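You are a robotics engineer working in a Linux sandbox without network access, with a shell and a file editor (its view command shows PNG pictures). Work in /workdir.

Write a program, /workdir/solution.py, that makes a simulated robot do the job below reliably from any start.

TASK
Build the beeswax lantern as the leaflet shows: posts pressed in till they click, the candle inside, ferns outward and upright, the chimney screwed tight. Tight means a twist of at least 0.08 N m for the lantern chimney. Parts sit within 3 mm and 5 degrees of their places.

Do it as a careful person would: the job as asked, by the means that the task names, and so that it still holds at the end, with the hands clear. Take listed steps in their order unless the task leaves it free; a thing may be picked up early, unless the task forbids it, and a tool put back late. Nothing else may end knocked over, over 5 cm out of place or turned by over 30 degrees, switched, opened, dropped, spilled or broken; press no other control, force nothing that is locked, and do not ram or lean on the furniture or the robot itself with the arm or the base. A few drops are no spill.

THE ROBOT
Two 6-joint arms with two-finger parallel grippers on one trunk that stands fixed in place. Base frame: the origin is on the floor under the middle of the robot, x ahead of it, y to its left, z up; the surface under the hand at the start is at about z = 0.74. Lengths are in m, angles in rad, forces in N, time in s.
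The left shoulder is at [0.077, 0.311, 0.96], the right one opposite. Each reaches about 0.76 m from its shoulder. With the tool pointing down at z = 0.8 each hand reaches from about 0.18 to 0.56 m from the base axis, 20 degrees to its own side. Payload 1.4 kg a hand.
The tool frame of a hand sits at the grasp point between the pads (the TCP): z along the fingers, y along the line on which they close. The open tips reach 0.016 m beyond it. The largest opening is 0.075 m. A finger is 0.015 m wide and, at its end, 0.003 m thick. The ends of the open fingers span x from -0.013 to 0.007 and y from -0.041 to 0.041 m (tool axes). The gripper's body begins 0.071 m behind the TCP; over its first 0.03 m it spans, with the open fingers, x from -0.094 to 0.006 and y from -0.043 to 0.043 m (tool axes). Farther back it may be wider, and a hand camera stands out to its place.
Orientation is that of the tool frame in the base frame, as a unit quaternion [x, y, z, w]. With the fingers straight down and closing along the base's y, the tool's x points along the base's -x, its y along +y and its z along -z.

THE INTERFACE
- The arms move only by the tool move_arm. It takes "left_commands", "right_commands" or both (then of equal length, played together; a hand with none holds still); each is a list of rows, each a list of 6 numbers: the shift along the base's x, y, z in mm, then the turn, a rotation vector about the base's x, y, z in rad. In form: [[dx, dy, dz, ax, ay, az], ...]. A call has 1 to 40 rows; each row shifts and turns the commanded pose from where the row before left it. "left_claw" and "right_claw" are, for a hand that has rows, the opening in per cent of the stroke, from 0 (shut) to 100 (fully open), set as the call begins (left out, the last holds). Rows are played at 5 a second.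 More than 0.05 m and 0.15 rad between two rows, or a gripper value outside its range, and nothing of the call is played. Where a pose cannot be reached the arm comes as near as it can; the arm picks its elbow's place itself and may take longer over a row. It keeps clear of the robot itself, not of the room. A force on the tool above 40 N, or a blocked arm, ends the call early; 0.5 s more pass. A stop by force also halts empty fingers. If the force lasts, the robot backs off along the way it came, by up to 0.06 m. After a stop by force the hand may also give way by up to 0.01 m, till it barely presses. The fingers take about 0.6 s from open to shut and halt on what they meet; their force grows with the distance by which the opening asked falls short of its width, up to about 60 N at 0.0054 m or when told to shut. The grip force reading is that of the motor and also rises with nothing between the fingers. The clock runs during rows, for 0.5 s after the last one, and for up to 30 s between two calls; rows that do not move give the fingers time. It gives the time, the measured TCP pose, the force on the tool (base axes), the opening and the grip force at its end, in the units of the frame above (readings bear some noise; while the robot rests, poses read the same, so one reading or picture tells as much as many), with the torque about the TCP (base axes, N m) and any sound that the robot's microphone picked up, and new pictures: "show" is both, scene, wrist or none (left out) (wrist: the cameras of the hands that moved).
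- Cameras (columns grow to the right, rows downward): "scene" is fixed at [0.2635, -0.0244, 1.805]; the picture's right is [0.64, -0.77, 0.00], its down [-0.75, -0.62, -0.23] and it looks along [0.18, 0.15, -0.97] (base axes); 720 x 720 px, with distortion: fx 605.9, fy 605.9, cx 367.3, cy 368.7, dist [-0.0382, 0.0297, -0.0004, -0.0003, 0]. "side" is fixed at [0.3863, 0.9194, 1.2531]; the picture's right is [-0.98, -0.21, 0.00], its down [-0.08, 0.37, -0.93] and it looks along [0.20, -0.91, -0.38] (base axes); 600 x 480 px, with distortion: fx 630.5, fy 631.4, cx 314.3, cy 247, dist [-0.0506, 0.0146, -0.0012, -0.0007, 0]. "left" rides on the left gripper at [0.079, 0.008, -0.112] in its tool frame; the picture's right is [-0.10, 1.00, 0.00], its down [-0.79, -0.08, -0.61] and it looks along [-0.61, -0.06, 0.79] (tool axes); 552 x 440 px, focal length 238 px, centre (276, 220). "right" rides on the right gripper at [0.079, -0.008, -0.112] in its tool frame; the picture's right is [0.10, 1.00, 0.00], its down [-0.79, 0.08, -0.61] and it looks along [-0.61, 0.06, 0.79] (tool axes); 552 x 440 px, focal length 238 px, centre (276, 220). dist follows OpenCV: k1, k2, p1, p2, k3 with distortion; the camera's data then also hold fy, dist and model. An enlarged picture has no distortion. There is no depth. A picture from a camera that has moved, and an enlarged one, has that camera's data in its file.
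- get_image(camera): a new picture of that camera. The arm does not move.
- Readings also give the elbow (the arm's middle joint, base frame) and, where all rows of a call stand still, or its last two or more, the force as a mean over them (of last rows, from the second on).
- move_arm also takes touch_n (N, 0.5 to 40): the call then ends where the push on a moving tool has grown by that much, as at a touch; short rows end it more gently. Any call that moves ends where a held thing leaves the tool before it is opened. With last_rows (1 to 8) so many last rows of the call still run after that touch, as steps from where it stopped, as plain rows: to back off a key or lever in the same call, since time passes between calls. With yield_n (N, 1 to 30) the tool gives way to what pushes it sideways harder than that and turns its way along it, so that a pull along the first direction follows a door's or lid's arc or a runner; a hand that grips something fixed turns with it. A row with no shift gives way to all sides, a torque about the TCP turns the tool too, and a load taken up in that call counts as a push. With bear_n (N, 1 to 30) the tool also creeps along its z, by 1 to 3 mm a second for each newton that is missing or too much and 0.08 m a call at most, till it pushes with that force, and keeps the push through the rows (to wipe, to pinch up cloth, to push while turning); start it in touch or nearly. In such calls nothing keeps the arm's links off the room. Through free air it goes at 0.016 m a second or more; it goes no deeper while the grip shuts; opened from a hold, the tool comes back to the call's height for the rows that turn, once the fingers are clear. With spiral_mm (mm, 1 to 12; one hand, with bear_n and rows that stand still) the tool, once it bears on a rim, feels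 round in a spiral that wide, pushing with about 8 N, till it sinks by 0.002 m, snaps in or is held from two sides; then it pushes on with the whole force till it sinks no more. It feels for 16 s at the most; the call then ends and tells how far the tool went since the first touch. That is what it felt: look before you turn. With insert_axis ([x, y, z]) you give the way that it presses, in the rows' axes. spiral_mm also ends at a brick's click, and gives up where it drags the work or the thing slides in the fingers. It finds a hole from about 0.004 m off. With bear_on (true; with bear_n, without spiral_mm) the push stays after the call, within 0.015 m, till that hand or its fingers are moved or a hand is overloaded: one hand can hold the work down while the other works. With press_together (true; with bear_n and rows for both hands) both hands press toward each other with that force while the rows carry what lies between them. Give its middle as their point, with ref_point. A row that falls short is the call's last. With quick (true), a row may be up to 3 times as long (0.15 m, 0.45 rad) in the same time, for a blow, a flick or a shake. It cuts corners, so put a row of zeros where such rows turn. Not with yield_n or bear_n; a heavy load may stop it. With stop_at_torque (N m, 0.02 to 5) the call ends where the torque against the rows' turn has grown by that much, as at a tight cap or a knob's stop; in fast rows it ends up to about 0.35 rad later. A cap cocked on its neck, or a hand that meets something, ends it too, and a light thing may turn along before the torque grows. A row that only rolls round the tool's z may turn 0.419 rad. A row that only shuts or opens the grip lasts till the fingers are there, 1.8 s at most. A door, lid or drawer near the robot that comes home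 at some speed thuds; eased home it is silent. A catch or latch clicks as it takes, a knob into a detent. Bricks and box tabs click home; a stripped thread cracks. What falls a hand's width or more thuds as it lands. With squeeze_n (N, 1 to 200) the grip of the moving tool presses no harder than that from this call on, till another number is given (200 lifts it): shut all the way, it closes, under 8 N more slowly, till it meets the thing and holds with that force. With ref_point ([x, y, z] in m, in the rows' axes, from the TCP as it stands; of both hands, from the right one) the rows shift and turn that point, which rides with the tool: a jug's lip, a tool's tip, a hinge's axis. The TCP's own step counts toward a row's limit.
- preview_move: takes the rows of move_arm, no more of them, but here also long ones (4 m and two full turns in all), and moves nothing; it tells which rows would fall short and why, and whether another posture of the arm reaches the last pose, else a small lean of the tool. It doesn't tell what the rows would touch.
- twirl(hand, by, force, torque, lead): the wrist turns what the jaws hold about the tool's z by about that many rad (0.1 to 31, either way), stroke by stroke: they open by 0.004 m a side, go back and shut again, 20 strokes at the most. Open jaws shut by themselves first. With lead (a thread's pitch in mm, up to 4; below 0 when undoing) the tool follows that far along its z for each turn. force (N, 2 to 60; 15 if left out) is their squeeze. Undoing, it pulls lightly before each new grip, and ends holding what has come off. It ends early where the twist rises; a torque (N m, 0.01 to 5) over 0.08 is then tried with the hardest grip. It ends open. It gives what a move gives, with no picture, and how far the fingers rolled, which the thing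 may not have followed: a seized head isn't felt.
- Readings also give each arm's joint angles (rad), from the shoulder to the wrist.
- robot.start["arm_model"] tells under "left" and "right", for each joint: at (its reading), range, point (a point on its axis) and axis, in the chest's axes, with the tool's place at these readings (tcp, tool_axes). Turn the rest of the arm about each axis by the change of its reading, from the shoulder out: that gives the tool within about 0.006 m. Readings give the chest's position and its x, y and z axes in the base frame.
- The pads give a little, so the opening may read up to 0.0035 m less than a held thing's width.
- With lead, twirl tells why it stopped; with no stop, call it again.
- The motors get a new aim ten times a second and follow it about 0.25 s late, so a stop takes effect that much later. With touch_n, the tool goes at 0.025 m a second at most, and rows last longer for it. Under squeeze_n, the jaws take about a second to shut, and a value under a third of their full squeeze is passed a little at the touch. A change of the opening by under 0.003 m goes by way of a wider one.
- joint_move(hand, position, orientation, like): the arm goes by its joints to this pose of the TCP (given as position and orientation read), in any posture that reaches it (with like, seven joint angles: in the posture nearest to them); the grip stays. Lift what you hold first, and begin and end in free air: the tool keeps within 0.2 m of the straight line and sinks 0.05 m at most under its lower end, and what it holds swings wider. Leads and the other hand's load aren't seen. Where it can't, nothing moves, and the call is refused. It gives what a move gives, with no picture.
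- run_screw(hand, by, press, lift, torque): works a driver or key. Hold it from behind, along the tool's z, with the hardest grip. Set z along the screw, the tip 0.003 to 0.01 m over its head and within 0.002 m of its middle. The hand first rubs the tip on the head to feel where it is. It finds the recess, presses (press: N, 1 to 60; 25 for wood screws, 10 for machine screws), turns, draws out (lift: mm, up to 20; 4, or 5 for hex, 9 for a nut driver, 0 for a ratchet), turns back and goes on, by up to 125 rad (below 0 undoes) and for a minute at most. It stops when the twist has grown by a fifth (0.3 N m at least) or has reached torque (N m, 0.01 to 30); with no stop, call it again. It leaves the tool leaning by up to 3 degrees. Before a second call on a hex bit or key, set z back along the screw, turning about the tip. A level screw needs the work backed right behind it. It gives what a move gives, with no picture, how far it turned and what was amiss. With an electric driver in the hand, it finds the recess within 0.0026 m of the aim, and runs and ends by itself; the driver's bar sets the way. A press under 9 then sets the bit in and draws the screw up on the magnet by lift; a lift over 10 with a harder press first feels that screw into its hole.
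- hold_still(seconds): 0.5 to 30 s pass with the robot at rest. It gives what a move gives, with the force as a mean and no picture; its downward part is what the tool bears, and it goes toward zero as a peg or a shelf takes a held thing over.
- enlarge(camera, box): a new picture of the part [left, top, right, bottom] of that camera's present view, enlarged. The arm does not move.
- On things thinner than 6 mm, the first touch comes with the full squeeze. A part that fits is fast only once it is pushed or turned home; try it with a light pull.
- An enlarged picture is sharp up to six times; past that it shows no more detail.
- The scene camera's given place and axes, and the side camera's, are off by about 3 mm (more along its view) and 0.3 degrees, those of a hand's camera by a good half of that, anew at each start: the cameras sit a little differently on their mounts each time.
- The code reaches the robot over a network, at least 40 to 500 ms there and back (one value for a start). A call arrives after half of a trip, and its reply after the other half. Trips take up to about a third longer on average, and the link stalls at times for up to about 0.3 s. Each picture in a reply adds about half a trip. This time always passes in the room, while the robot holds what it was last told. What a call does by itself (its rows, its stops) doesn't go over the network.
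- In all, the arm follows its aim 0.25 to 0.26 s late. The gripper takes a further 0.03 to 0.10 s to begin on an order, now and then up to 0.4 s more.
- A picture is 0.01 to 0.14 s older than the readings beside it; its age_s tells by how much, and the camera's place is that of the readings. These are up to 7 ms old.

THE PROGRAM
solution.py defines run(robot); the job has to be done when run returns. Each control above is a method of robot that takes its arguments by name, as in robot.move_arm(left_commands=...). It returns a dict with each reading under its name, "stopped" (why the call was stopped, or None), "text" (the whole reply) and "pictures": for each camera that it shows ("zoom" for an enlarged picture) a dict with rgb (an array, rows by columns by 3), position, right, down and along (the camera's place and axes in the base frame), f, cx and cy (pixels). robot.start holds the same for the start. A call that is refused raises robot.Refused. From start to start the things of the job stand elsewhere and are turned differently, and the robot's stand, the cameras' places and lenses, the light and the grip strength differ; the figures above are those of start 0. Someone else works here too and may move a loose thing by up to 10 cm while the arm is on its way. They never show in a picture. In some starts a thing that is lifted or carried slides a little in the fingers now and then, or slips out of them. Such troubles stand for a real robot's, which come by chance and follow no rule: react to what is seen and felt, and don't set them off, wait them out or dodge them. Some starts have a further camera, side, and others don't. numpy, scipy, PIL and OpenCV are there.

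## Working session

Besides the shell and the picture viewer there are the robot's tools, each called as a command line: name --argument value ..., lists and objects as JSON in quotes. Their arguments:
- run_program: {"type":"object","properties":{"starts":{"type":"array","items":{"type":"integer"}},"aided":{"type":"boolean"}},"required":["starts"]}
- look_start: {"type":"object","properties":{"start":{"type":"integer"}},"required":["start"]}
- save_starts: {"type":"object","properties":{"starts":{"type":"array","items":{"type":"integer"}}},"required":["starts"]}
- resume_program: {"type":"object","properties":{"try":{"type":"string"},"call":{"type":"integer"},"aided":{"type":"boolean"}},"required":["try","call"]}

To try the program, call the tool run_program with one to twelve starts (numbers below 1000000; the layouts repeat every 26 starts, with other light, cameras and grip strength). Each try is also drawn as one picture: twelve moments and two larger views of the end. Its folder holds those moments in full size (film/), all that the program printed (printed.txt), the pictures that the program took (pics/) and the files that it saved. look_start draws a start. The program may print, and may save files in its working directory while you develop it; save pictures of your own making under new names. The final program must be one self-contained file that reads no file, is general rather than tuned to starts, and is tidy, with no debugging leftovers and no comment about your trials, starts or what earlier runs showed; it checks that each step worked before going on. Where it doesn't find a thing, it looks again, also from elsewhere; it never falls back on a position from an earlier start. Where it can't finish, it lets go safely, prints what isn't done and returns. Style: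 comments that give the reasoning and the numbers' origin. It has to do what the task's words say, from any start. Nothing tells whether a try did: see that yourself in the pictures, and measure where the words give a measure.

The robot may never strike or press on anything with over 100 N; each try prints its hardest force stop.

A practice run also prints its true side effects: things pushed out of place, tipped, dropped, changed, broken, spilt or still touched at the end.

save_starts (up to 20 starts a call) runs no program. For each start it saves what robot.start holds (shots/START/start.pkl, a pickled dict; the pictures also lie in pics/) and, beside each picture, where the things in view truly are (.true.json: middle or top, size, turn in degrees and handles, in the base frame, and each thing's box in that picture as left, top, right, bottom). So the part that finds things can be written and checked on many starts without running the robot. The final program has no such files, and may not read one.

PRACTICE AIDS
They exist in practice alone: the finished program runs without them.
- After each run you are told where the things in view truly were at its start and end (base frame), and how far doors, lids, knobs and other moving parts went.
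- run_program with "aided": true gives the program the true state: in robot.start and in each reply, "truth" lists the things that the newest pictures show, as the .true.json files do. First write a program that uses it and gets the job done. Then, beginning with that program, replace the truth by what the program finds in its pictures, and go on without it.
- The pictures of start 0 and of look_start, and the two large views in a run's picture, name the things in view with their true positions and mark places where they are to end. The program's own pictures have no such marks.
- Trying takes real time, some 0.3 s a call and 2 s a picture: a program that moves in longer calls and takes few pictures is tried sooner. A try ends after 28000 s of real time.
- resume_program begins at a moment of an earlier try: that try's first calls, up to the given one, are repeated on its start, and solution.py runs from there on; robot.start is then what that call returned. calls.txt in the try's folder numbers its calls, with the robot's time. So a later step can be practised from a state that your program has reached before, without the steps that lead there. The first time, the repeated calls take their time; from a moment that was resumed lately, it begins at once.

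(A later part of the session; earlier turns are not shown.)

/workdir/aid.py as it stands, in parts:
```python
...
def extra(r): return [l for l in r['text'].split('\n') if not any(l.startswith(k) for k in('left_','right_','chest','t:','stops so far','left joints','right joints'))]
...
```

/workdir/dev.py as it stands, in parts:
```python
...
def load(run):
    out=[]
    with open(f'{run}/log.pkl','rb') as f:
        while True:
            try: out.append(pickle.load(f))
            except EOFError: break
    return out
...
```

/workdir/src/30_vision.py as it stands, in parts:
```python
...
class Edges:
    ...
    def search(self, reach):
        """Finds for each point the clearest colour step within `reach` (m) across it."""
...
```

View /workdir/runs/033_start162/film.png

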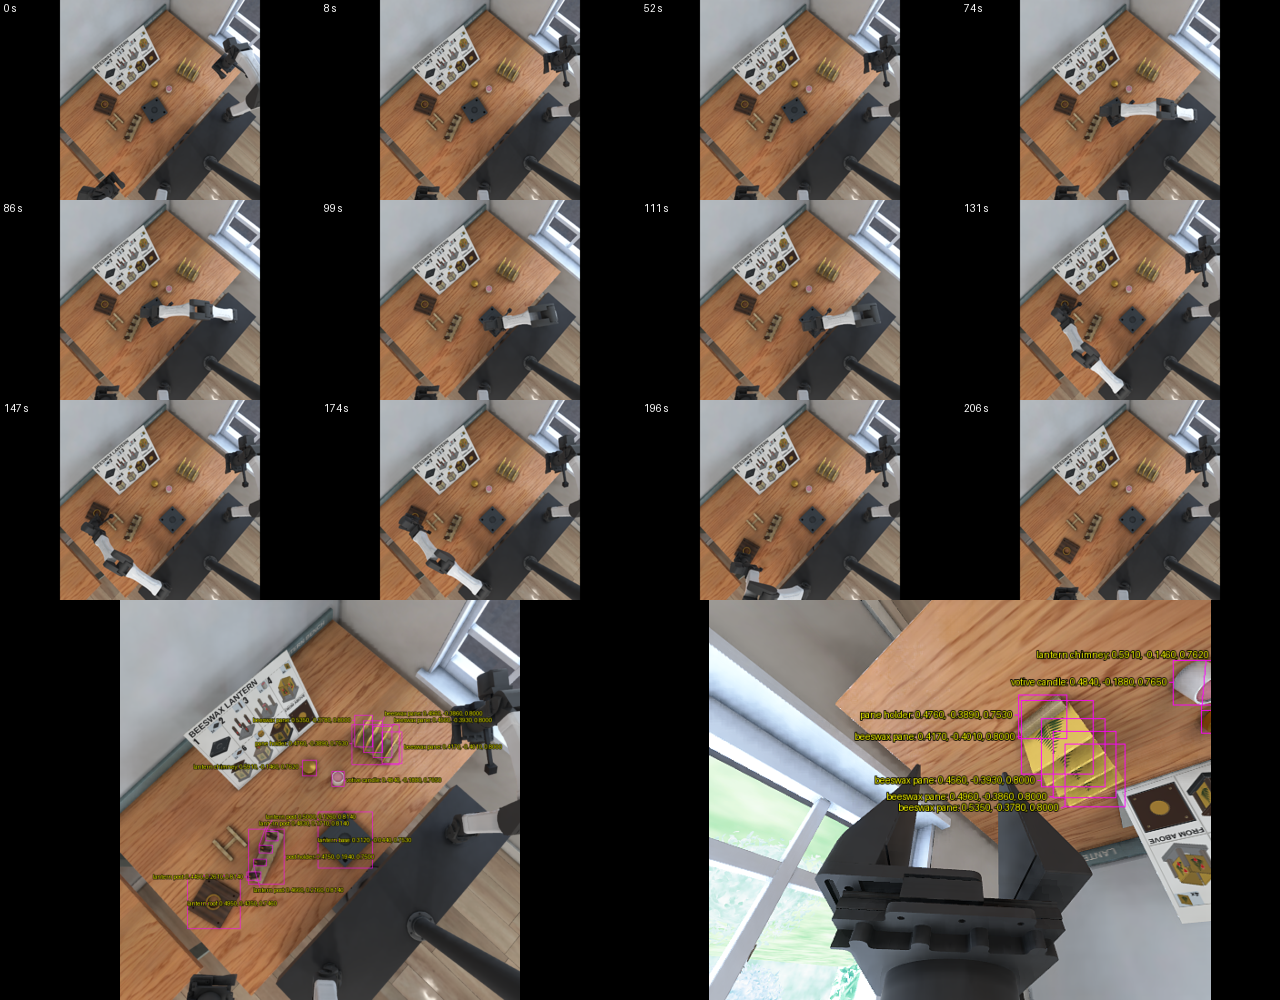

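```bash
cd /workdir && grep -E "^ *#(64|68|73|74|75|76|77) " runs/033_start162/out.txt | sed 's/^ *//' | cut -c1-170; grep -E "^ *#(2[5-9]|30|31) " runs/033_start160/out.txt | sed 's/^ *//' | cut -c1-120;  grep -E "^ *#(49|5[0-6]) " runs/033_start176/out.txt | sed 's/^ *//' | cut -c1-120; python3 - <<'E'
from aid import *
L=load('runs/033_start162')
for i,e in enumerate(L):
    if 72<=i<=76 and e[1]=='move_arm':
        r=e[3]; rows=np.array(e[2].get('left_commands')); print(i,len(rows),rows.sum(0).round(3),r['left_position'],r['left_joint angles'],extra(r))
import re
# mean lag of held parts at the end of steers/glides
for run in ('030_start163','030_start160','028_start117'):
    for l in open('runs/%s/out.txt'%run):
        if re.search(r'> (take|pinch)\(.*(roof|chimney|candle)',l): print(l.strip()); k=3
        elif '#' in l and 'lag' in l and 'k' in dir() and k>0: k-=1; print('   ',l.strip()[:110]) 
E
```

```text
#64 l  [708.8 372.  778.9] lag [  3 -12   1   2   5   7] F [-5.4 -0.9  0.6] w 0.0592 0.0 
#68 l  [708.7 372.6 761.2] lag [  2 -12  -4  15   3  -2] F [-4.3 -0.6  1.3] w 0.0592 0.0 
#73 l claw 0.000 [708.8 372.3 762.4] lag [  0  -1 -23   7  -2   2] F [-2.1 -0.1  1. ] w 0.0459 51.2 
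#74 l  [701.6 371.7 770.6] lag [ 1 36  0 17 -4  5] F [ 0.5  0.1 -2.4] w 0.0456 50.6 
#75 l  [693.4 371.7 773.7] lag [ 1 29 18  5  0  4] F [ 0.7 -0.4 -3. ] w 0.0456 51.3 
#76 l  [469.1 475.7 782.5] lag [ 6 -2 -5 24  9  4] F [-0.7  0.3  0.8] w 0.0456 51.2 
#77 l  [470.3 477.  760.3] lag [  1 -10  -5  23  -1  -1] F [0.5 0.  1.5] w 0.0456 51.0 
#25 r  [545.   -3.1 768.3] lag [  1 -10 -15   2   5  -3] F [-5.1 -4.5  0.8] w 0.0608 0.2 
#26 r claw 0.000 [546.4  -2.4 769.3] lag [  0 -14  -9 -10  10   8] F [4.9 2.6 2.2] w 0.0506 49.1 
#27 r  [487.  -11.7 770.1] lag [ -28  -34  -62 -162   55  -36] F [10.1  2.8  5.1] w 0.0499 44.9 
#28 r  [439.4 -17.7 772.5] lag [ -33  -31  -50 -168   63  -36] F [11.2  2.5  3.9] w 0.0499 44.5 
#29 r  [392.5 -22.4 773.1] lag [ -34  -35  -47 -175   71  -43] F [10.   1.6  5. ] w 0.0499 44.3 
#49 l claw 0.000 [560.4  78.7 769.9] lag [  0 -13  -8  -8  10  27] F [-1.2  0.6  2.5] w 0.0506 50.7 
#50 l  [510.2  49.5 770.8] lag [-53 -26 -37 -81 123 -31] F [8.5 3.2 5.8] w 0.05 45.4 
#51 l  [470.8  23.9 772.7] lag [-59 -18 -38 -65 116 -36] F [10.7  3.8  4.2] w 0.05 45.4 
#52 l  [427.7  -2.5 773.3] lag [-53 -21 -32 -47 125 -34] F [10.1  2.5  4.5] w 0.05 45.6 
#53 l  [386.8 -26.3 774.5] lag [-52 -22 -24 -39 136 -33] F [10.5  2.   5.3] w 0.05 45.8 
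#54 l  [347.8 -47.  775.2] lag [-59 -18 -32 -21 141 -37] F [9.6 3.  5.5] w 0.05 45.6 
#55 l  [328.4 -53.3 774.9] lag [-53 -26 -31 -56 144 -33] F [10.1  0.1  5.6] w 0.05 45.2 
#56 l  [330.9 -51.7 776.2] lag [-7 -2  0  1 12 -2] F [ 2.8 -0.2  0.4] w 0.05 45.3 
72 2 [-2.2   -0.2   -0.4   -0.     0.011 -0.   ] [0.7138, 0.3693, 0.757] [-0.072, 1.332, 0.0, 0.742, 0.291, 1.777, 0.262] []
73 6 [0. 0. 0. 0. 0. 0.] [0.713, 0.3691, 0.7586] [-0.072, 1.333, 0.0, 0.723, 0.321, 1.775, 0.265] []
74 8 [ 7.3    1.5   41.5    0.006 -0.028  0.001] [0.7059, 0.3682, 0.7674] [-0.072, 1.316, 0.0, 0.703, 0.398, 1.775, 0.265] []
75 7 [-7.3   -0.1    3.1   -0.003  0.04   0.001] [0.6976, 0.3689, 0.7702] [-0.072, 1.304, 0.0, 0.696, 0.456, 1.78, 0.264] []
76 29 [-233.3    104.7    -14.4     -0.01    -0.012   -0.063] [0.4725, 0.4737, 0.7797] [-0.424, 0.56, 0.0, 2.152, -0.318, 1.492, -0.035] []
> take(right,candle,grip(tilt 18)) #253
    #255 l  [ 165.4  528.4 1021.6] lag [  2  12 -14   6   0  -7] F [0.7 1.5 1.2] w 0.0262 0.1
    #256 r claw 0.058 [ 467.  -483.1  849.5] lag [  3 -14  -2   2  -4  -1] F [ 0.  -0.1  0.2] w 0.058 0.0
    #259 r  [ 473.3 -484.7  811.5] lag [ -1 -11  -9  11  -3  -5] F [-0.4  1.3  1.6] w 0.058 0.1
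> pinch(right,candle,grip(tilt 18)) #264
    #265 r claw 0.000 [ 474.3 -485.1  791.6] lag [ 4 -4  1 -6  3  6] F [0.6 0.6 0.2] w 0.0429 59.2
    #266 r  [ 469.9 -483.2  803.4] lag [ 2 23 15 -5  6  4] F [-0.2  0.3 -1.9] w 0.0429 59.0
    #267 r  [306.2 -56.2 895.2] lag [ 4 -9  3  5  2  1] F [ 0.3  0.1 -0.1] w 0.0429 59.0
> take(left,roof,grip(tilt 15)) #499
    #500 r  [363.5 -49.6 922.2] lag [ 0 15  9 -3 -5 -4] F [-0.4 -0.3 -1.2] w 0.0135 0.1
    #501 r  [ 164.3 -526.7 1020.4] lag [  0   6  -4  -4  -5 -14] F [-0.4 -1.2  0.5] w 0.0135 0.1
    #502 l claw 0.059 [557.6 323.7 816.6] lag [  4  -1 -13  10  10   4] F [-5.3 -1.1  0. ] w 0.0592 0.0
> pinch(left,roof,grip(tilt 15)) #511
    #512 l claw 0.000 [566.5 317.2 764.2] lag [ 0 -2 16 -9  2 -1] F [4.1 0.4 0. ] w 0.0454 58.4
    #513 l  [562.  317.2 780.8] lag [  3  13  34 -18   6   0] F [ 6.5 -0.4 -2.3] w 0.0454 59.1
    #514 l  [356.2 -43.4 926.8] lag [-3 16  7 -5  9  5] F [ 3.  -2.1 -0.4] w 0.0456 59.1
> take(right,chimney,grip(tilt 10)) #540
    #542 l  [ 165.7  527.4 1021. ] lag [  3  12 -10   5  -1  -3] F [0.7 0.9 1.8] w 0.0556 0.0
    #543 r claw 0.066 [ 374.5 -204.4  844.5] lag [ -2  -8 -12  13   5  -1] F [1.  0.4 0.8] w 0.0661 0.0
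    #546 r  [ 378.9 -202.4  803.3] lag [-4 -6 -6  5  0 -7] F [0.2 0.2 0.9] w 0.0661 0.1
> pinch(right,chimney,grip(tilt 10)) #550
    #551 r claw 0.000 [ 379.8 -201.5  765.9] lag [-1 -4 -3  7 -3 -3] F [0.7 0.8 0.3] w 0.051 59.2
    #552 r  [ 377.5 -202.2  784.1] lag [ 0 16  6  2 -4  2] F [ 0.   0.5 -1.5] w 0.051 58.9
    #553 r  [309.8 -56.1 940.4] lag [-3 13  3 -1  1  0] F [-0.6  0.1 -1. ] w 0.051 58.7
> pinch(right,chimney,grip(tilt -0)) #600
    #601 r claw 0.000 [313.4 -54.1 913.4] lag [-2  8 -5  5  1 -6] F [0.8 1.3 0.1] w 0.0514 8.4
    #602 r  [313.  -53.9 912.7] lag [  3 -14   2   2  -4 -13] F [-2.6 -0.7 -0.7] w 0.0514 8.7
    #603 r  [312.7 -53.4 912.9] lag [  5 -10  -3   6   0  -8] F [-1.3 -1.7  0.5] w 0.0513 8.8
> pinch(right,chimney,grip(tilt -0)) #616
    #617 r claw 0.000 [313.4 -54.7 913.2] lag [4 5 2 1 0 3] F [-0.5 -0.8 -0.2] w 0.051 12.0
    #618 r  [313.  -54.6 912.9] lag [  3 -13   2   5   3 -13] F [-2.2 -2.2  0. ] w 0.051 12.1
    #619 r  [311.9 -54.1 912.6] lag [  4 -14   4   4   0 -11] F [-2.  -2.2  0.9] w 0.051 12.2
> pinch(right,chimney,grip(tilt -0)) #629
    #630 r claw 0.000 [313.6 -53.6 913.5] lag [-2 13 -7  4  3  2] F [ 0.5  1.3 -0.1] w 0.0513 13.5
    #631 r  [313.3 -53.7 913.4] lag [  3 -16   2   1   1  -8] F [-2.3 -1.9  0.4] w 0.0513 13.5
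    #632 r  [312.5 -53.  912.8] lag [  5 -10  -3   5   1  -6] F [-2.1 -1.   0. ] w 0.0513 14.0
> pinch(right,chimney,grip(tilt -0)) #644
    #645 r claw 0.000 [313.8 -53.1 914.6] lag [ 4 10 -5  2  2  6] F [ 0.9  1.4 -0.5] w 0.0501 11.5
    #646 r  [312.9 -53.5 913.3] lag [  5 -11  -3   7   4  -9] F [-1.5 -2.1  1.4] w 0.0501 12.2
    #647 r  [312.7 -52.9 913.7] lag [  5 -14  -1   3   3  -8] F [-0.9 -0.4  1.3] w 0.0501 11.8
> pinch(right,chimney,grip(tilt -0)) #659
    #660 r claw 0.000 [312.9 -54.1 913.7] lag [ 4 10 -1  2  1  6] F [-0.3  0.4 -0.4] w 0.0516 12.6
    #661 r  [313.  -54.  913.5] lag [  3 -16   2   3   1  -9] F [-2.  -2.7  0.9] w 0.0516 12.3
    #662 r  [312.3 -53.1 913.8] lag [  5 -14  -1   6  -1 -10] F [-1.9 -1.5 -0.3] w 0.0516 12.1
> pinch(right,chimney,grip(tilt -0)) #677
    #678 r claw 0.000 [313.6 -53.1 913.3] lag [-1 -3  2  0  2  0] F [ 0.1 -0.1  2.4] w 0.0507 13.3
    #679 r  [312.8 -53.7 913. ] lag [  5 -16   4   1   5 -13] F [-1.6 -2.   1.5] w 0.0507 12.8
    #680 r  [312.7 -53.5 913.1] lag [  4 -10  -4   8   0 -15] F [-3.4 -1.4  0.3] w 0.0507 13.2
> pinch(right,chimney,grip(tilt -0)) #690
    #691 r claw 0.000 [313.7 -53.2 913.2] lag [ -4  17 -12   8   0   2] F [1.5 0.1 0.1] w 0.0513 11.9
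    #692 r  [313.4 -53.  912.8] lag [  3 -12  -2   3  -6 -13] F [-1.7 -0.9  0.8] w 0.0513 12.2
    #693 r  [312.6 -52.9 913. ] lag [  4 -15   3  -1  -5 -11] F [-1.4 -1.5  0.8] w 0.0513 12.4
> pinch(right,chimney,grip(tilt -0)) #709
    #710 r claw 0.000 [313.4 -53.6 914. ] lag [-2  8 -2  1  1 -1] F [2.8 1.5 0.1] w 0.0512 13.4
    #711 r  [312.9 -53.1 913.4] lag [  7 -18   5   1   1 -37] F [-1.7 -1.9  0.2] w 0.0516 10.5
    #712 r  [313.1 -53.1 913.4] lag [ 0  0  0  0  0 -5] F [0.2 0.1 0.3] w 0.0516 11.3
> pinch(right,chimney,grip(tilt -0)) #731
    #732 r claw 0.000 [313.2 -54.4 913.2] lag [ 0  7 -1  0 -4  7] F [1.4 1.9 0.4] w 0.0511 12.0
    #733 r  [312.6 -53.6 912.1] lag [  8 -16   7  -2  -1 -32] F [-2.3 -2.7  0.9] w 0.0515 11.3
    #734 r  [313.  -53.9 912.8] lag [  7 -11  -2   7   6 -33] F [-2.3 -1.5  0.4] w 0.0515 11.1
> pinch(right,chimney,grip(tilt -0)) #766
    #767 r claw 0.000 [313.5 -53.5 914. ] lag [ 0  4 -3  2 -5  3] F [0.  0.8 0.4] w 0.0511 11.9
    #768 r  [313.  -52.3 912.6] lag [  8 -12   0   1   3 -33] F [-2.7 -0.1  0.6] w 0.0513 11.5
    #769 r  [313.5 -51.9 912.9] lag [ 2  2 -4  2  0 -3] F [-0.4 -1.4  1.3] w 0.0513 11.2
> take(right,candle,grip(tilt 18)) #516
    #518 l  [ 166.8  528.  1018.7] lag [10 12 -2 -7  6 10] F [ 1.  -0.2  0.2] w 0.0263 0.1
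    #519 r claw 0.058 [ 277.  -253.9  846.5] lag [  3 -10  -6   5  -4  -2] F [-1.8  0.8  0.6] w 0.0582 0.0
    #522 r  [ 284.3 -244.3  811.8] lag [ -3 -10  -3   5  -4  -6] F [ 0.1 -1.4  1. ] w 0.0582 0.1
> pinch(right,candle,grip(tilt 18)) #531
    #532 r claw 0.000 [ 284.3 -243.5  790.4] lag [ 1 -5 -3  2 -4  0] F [ 0.3 -0.4  3. ] w 0.0433 49.7
    #533 r  [ 282.3 -244.2  810.1] lag [ 1 14  6  2 -3 -3] F [-0.6  0.2 -2.2] w 0.0433 49.9
    #534 r  [311.  -49.4 906.3] lag [ 0 -8 -2  8  0  0] F [ 0.  -0.4  0.1] w 0.0433 49.5
> take(left,roof,grip(tilt 25)) #977
    #978 r  [ 166.  -526.3 1020.1] lag [ 6  7 -3 -6  6 -4] F [0.2 0.4 0.3] w 0.0228 0.0
    #979 l claw 0.059 [591.4 232.3 816.7] lag [-5 -4 -3  9  0  6] F [-4.3  1.5  0.1] w 0.0598 0.2
    #982 l  [598.9 230.8 777.8] lag [  2 -13  15  -2   4  -1] F [-3.5  0.6  0.7] w 0.0598 0.0
> pinch(left,roof,grip(tilt 25)) #985
    #986 l claw 0.000 [600.1 231.6 758.8] lag [ -3  -1 -16  10   1   8] F [-1.6  0.1  1.3] w 0.0454 50.1
    #987 l  [595.1 232.2 771.3] lag [-4 36  2  3 -3  4] F [ 0.8 -0.5 -1.9] w 0.0454 49.8
    #988 l  [272.1 -32.5 934.3] lag [-5 -6  9  3  6 16] F [-1.4  0.5 -0.3] w 0.0454 50.3
> take(left,chimney,grip(tilt 10)) #1017
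    #1018 r  [ 165.6 -523.7 1017.6] lag [ 6 11 -5  2 -4 -7] F [ 0.7 -0.4  0.5] w 0.0748 0.1
    #1019 l claw 0.066 [463.9 148.9 843.7] lag [ 0 -6 -9  6  3 -2] F [ 1.  -0.7  0.8] w 0.0663 0.0
    #1022 l  [467.4 144.5 804.8] lag [ -7 -10  -5   1   6   2] F [-0.1 -0.6  0.1] w 0.0663 0.2
> pinch(left,chimney,grip(tilt 10)) #1026
    #1027 l claw 0.000 [467.4 142.5 766.7] lag [ -5  -5 -13   5   3   6] F [-2.2  1.1  1.2] w 0.0507 50.0
    #1028 l  [465.3 143.2 781. ] lag [-4 28  1  0  2  1] F [ 0.1  1.1 -1.9] w 0.0507 50.2
    #1029 l  [314.5 -40.1 953.6] lag [-3  4 10 -4  4  2] F [ 0.7 -0.8 -0.3] w 0.0507 50.2
> pinch(right,chimney,grip(tilt -0)) #1068
    #1069 r claw 0.000 [317.4 -47.4 922.7] lag [-1  8 -2 -1 -1 -7] F [2.1 1.9 0.2] w 0.0503 13.3
    #1070 r  [315.9 -48.1 921.7] lag [  6 -14   3   2  12 -10] F [-1.6 -0.5  1.2] w 0.0503 13.0
    #1071 r  [315.1 -47.2 921.4] lag [  8 -12   1   3  11 -12] F [-0.9 -0.9  1.2] w 0.0501 12.7
> pinch(right,chimney,grip(tilt -0)) #1084
    #1085 r claw 0.000 [317.9 -47.2 924.6] lag [-1 10 -1 -1  8 -7] F [1.1 2.1 0.5] w 0.051 11.1
    #1086 r  [316.7 -47.8 923.9] lag [  5 -21   2   1  10 -11] F [-0.8 -2.6  1.8] w 0.051 10.8
    #1087 r  [315.8 -47.6 923.7] lag [  4 -16  -3   8   5 -12] F [-1.8 -0.9  1.6] w 0.0514 10.4
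> pinch(right,chimney,grip(tilt -0)) #1098
    #1099 r claw 0.000 [317.3 -47.4 923.8] lag [-2  8  1 -3 -3 -5] F [0.8 1.  0.1] w 0.0513 8.5
    #1100 r  [316.6 -47.7 922.8] lag [  5 -14  -3   6   8 -15] F [-0.9 -0.6  1.7] w 0.0512 8.6
    #1101 r  [315.2 -48.2 922.5] lag [  4 -12  -3  11   5 -12] F [-3.2 -2.2 -0.2] w 0.0512 8.2
> pinch(right,chimney,grip(tilt -0)) #1113
    #1114 r claw 0.000 [317.8 -47.8 923.5] lag [ 0  5 -5 -1  0 -3] F [0.8 0.9 0.1] w 0.0511 13.1
    #1115 r  [316.1 -48.1 922.6] lag [  5 -17   2   3   8 -13] F [-0.7 -1.3  1.5] w 0.051 12.5
    #1116 r  [315.3 -48.1 922.1] lag [  4 -14   0   6   5 -10] F [-1.6 -2.3  0.8] w 0.051 13.0
> pinch(right,chimney,grip(tilt -0)) #1127
    #1128 r claw 0.000 [317.6 -47.7 922.6] lag [-1 13 -2  0 -2 -1] F [2.3 1.7 0. ] w 0.0517 13.4
    #1129 r  [316.4 -47.5 922.5] lag [  5 -14  -2   4   8  -8] F [-1.3 -2.4 -0.2] w 0.0517 13.7
    #1130 r  [315.1 -48.1 921.9] lag [  4 -21  11  -4   4  -8] F [-2.  -0.8  1.9] w 0.0517 13.1
> pinch(right,chimney,grip(tilt -0)) #1143
    #1144 r claw 0.000 [317.7 -47.3 922. ] lag [-1 -4  1  1  1 -3] F [ 0.  -0.8  0.6] w 0.0501 8.8
    #1145 r  [315.8 -48.2 921.1] lag [  5 -14   4   1   8  -8] F [-1.  -1.1  0.6] w 0.05 8.6
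    #1146 r  [315.  -48.1 920.8] lag [  4 -14   5   1   4 -10] F [-1.8 -1.9 -0.2] w 0.05 8.4
> pinch(right,chimney,grip(tilt -0)) #1156
    #1157 r claw 0.000 [317.2 -46.6 922.4] lag [-2 12 -8  3  4 -2] F [1.2 0.  0.1] w 0.0516 12.9
    #1158 r  [316.  -47.7 921.5] lag [  4 -14   2   1   4 -10] F [-1.4 -2.1  0.2] w 0.0516 12.7
    #1159 r  [314.9 -48.  921.3] lag [  4 -14   3   3   2  -8] F [-3.6 -3.5 -0.1] w 0.0516 12.1
> pinch(right,chimney,grip(tilt -0)) #1176
    #1177 r claw 0.000 [317.7 -46.6 923.1] lag [-1 14 -4  0 -6 -3] F [1.1 0.9 0. ] w 0.0507 10.3
    #1178 r  [316.8 -47.  922.4] lag [  9 -15   0   3  11 -38] F [-0.7 -0.7  1.9] w 0.052 10.8
    #1179 r  [316.9 -48.4 921.9] lag [  4 -13  -1   9  12 -33] F [1.4 0.5 2.1] w 0.0516 10.1
> pinch(right,chimney,grip(tilt -0)) #1200
    #1201 r claw 0.000 [317.  -48.4 921.1] lag [ 0  4  2 -5 -1 -6] F [0.9 0.4 0.4] w 0.0506 13.4
    #1202 r  [317.3 -47.  920.3] lag [ 10 -13   5  -6   7 -63] F [-0.9 -1.   0.7] w 0.0517 11.8
    #1203 r  [317.2 -47.3 920.3] lag [ 2  0  0  2  0 -6] F [-1.1 -0.6  0. ] w 0.0517 11.8
> pinch(right,chimney,grip(tilt -0)) #1222
    #1223 r claw 0.000 [317.1 -48.6 921.7] lag [ 0  8 -3  1 -1 -4] F [ 0.1 -1.1  0.2] w 0.0506 10.8
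    #1224 r  [316.7 -47.2 920.5] lag [ 13 -13   6  -4  13 -60] F [-1.5 -1.   0.9] w 0.0515 10.4
    #1225 r  [317.1 -47.2 920.5] lag [ 2  0  0  0  1 -9] F [-0.2  0.   0.2] w 0.0515 10.0
> pinch(right,chimney,grip(tilt -0)) #1247
    #1248 r claw 0.000 [317.1 -48.6 922.5] lag [-1  8 -6  4  4 -4] F [ 1.   0.9 -0.4] w 0.0504 12.6
    #1249 r  [316.6 -51.4 921.9] lag [  5 -10  -1  14  20 -38] F [-1.5 -2.   0.4] w 0.0511 12.4
    #1250 r  [316.4 -52.2 922.1] lag [ 0  0  0  4  1 -6] F [-0.3  0.3 -0.4] w 0.0511 11.9
> pinch(right,chimney,grip(tilt -0)) #1271
    #1272 r claw 0.000 [317.1 -47.7 923.3] lag [-1 15 -5  1 -1  0] F [1.7 1.  0.7] w 0.0503 12.2
    #1273 r  [316.8 -47.3 921.9] lag [  9 -13   0   1  11 -46] F [-1.  -1.7  0.7] w 0.0516 10.9
    #1274 r  [317.2 -47.8 922.3] lag [ 2  0 -1  2  3 -5] F [-0.5  0.8  0.5] w 0.0516 11.4
> take(left,candle,grip(tilt 61)) #242
    #243 r  [ 165.9 -525.7 1021. ] lag [ 7  5 -4  4 -1 -4] F [ 0.8 -1.2  1.3] w 0.0748 0.0
    #244 l claw 0.062 [713.9  37.  831. ] lag [  6 -19  -3   3   4  -1] F [0.  0.  0.6] w 0.0623 0.1
    #247 l  [729.7  30.2 779.4] lag [  3 -65 130 -75   3   6] F [-5.6  2.8  0.7] w 0.0623 0.1
> pinch(left,candle,grip(tilt 61)) #264
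    #265 l claw 0.000 [733.   31.  760.7] lag [  3  -7 -78 -23   0   7] F [ 1.  -0.4  4.9] w 0.0413 55.0
    #266 l  [730.9  32.  765.2] lag [  2  30 -26  17  -3   3] F [-2.1  0.2 -1. ] w 0.0413 54.9
    #268 l  [424.4  92.5 781.8] lag [ 6  1  5 13  9  6] F [-0.5 -1.3  1.1] w 0.0409 54.8
> take(left,candle,grip(tilt 18)) #273
    #274 l claw 0.058 [438.5  87.5 848. ] lag [  0 -14  16 -13   1  -1] F [-3.   2.2 -0.2] w 0.0578 0.0
    #277 l  [445.9  83.7 809.9] lag [-1 -9 -7 11 -4 -4] F [-2.3  2.   0.6] w 0.0578 0.1
    #280 l  [447.8  82.6 790.8] lag [ -2  -8 -13  11   6  -5] F [-0.3 -0.3  1.6] w 0.0578 0.1
> pinch(left,candle,grip(tilt 18)) #280
    #281 l claw 0.000 [447.4  82.3 789.8] lag [-2 -8 -8  4  3 -3] F [ 0.4 -0.4  2.2] w 0.0429 54.8
    #282 l  [444.   84.2 803.7] lag [ 0 19 16 -8 -3  3] F [-0.5  0.  -3.3] w 0.0429 55.0
    #283 l  [331.3 -54.9 891.9] lag [ 0 18 -1 13  0  1] F [ 2.4 -2.2 -0.3] w 0.0429 54.7
```

```bash
cd /workdir; ls; wc -l src/*.py
```

```text
__pycache__
aid.py
build.sh
dev.py
dims.py
ed.py
exp.py
jl.py
k0.py
kin.py
lib.py
old
peek.sh
pics
runs
s2.py
seg.sh
shots
solution.py
src
start0
sumry.py
sumry.txt
t1.py
t10.py
t11.py
t12.py
t13.py
t14.py
t15.py
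t16.py
t17.py
t18.py
t19.py
t2.py
t20.py
t21.py
t22.py
t23.py
t24.py
t25.py
t26.py
t27.py
t28.py
t29.py
t3.py
t30.py
t31.py
t4.py
t5.py
t6.py
t7.py
t8.py
t9.py
v
    13 src/00_head.py
   178 src/10_geometry.py
   127 src/20_shapes.py
   179 src/25_parts.py
   325 src/30_vision.py
   127 src/35_survey.py
   252 src/40_hand.py
   117 src/50_paths.py
   545 src/70_work.py
   329 src/80_job.py
  2192 total
```

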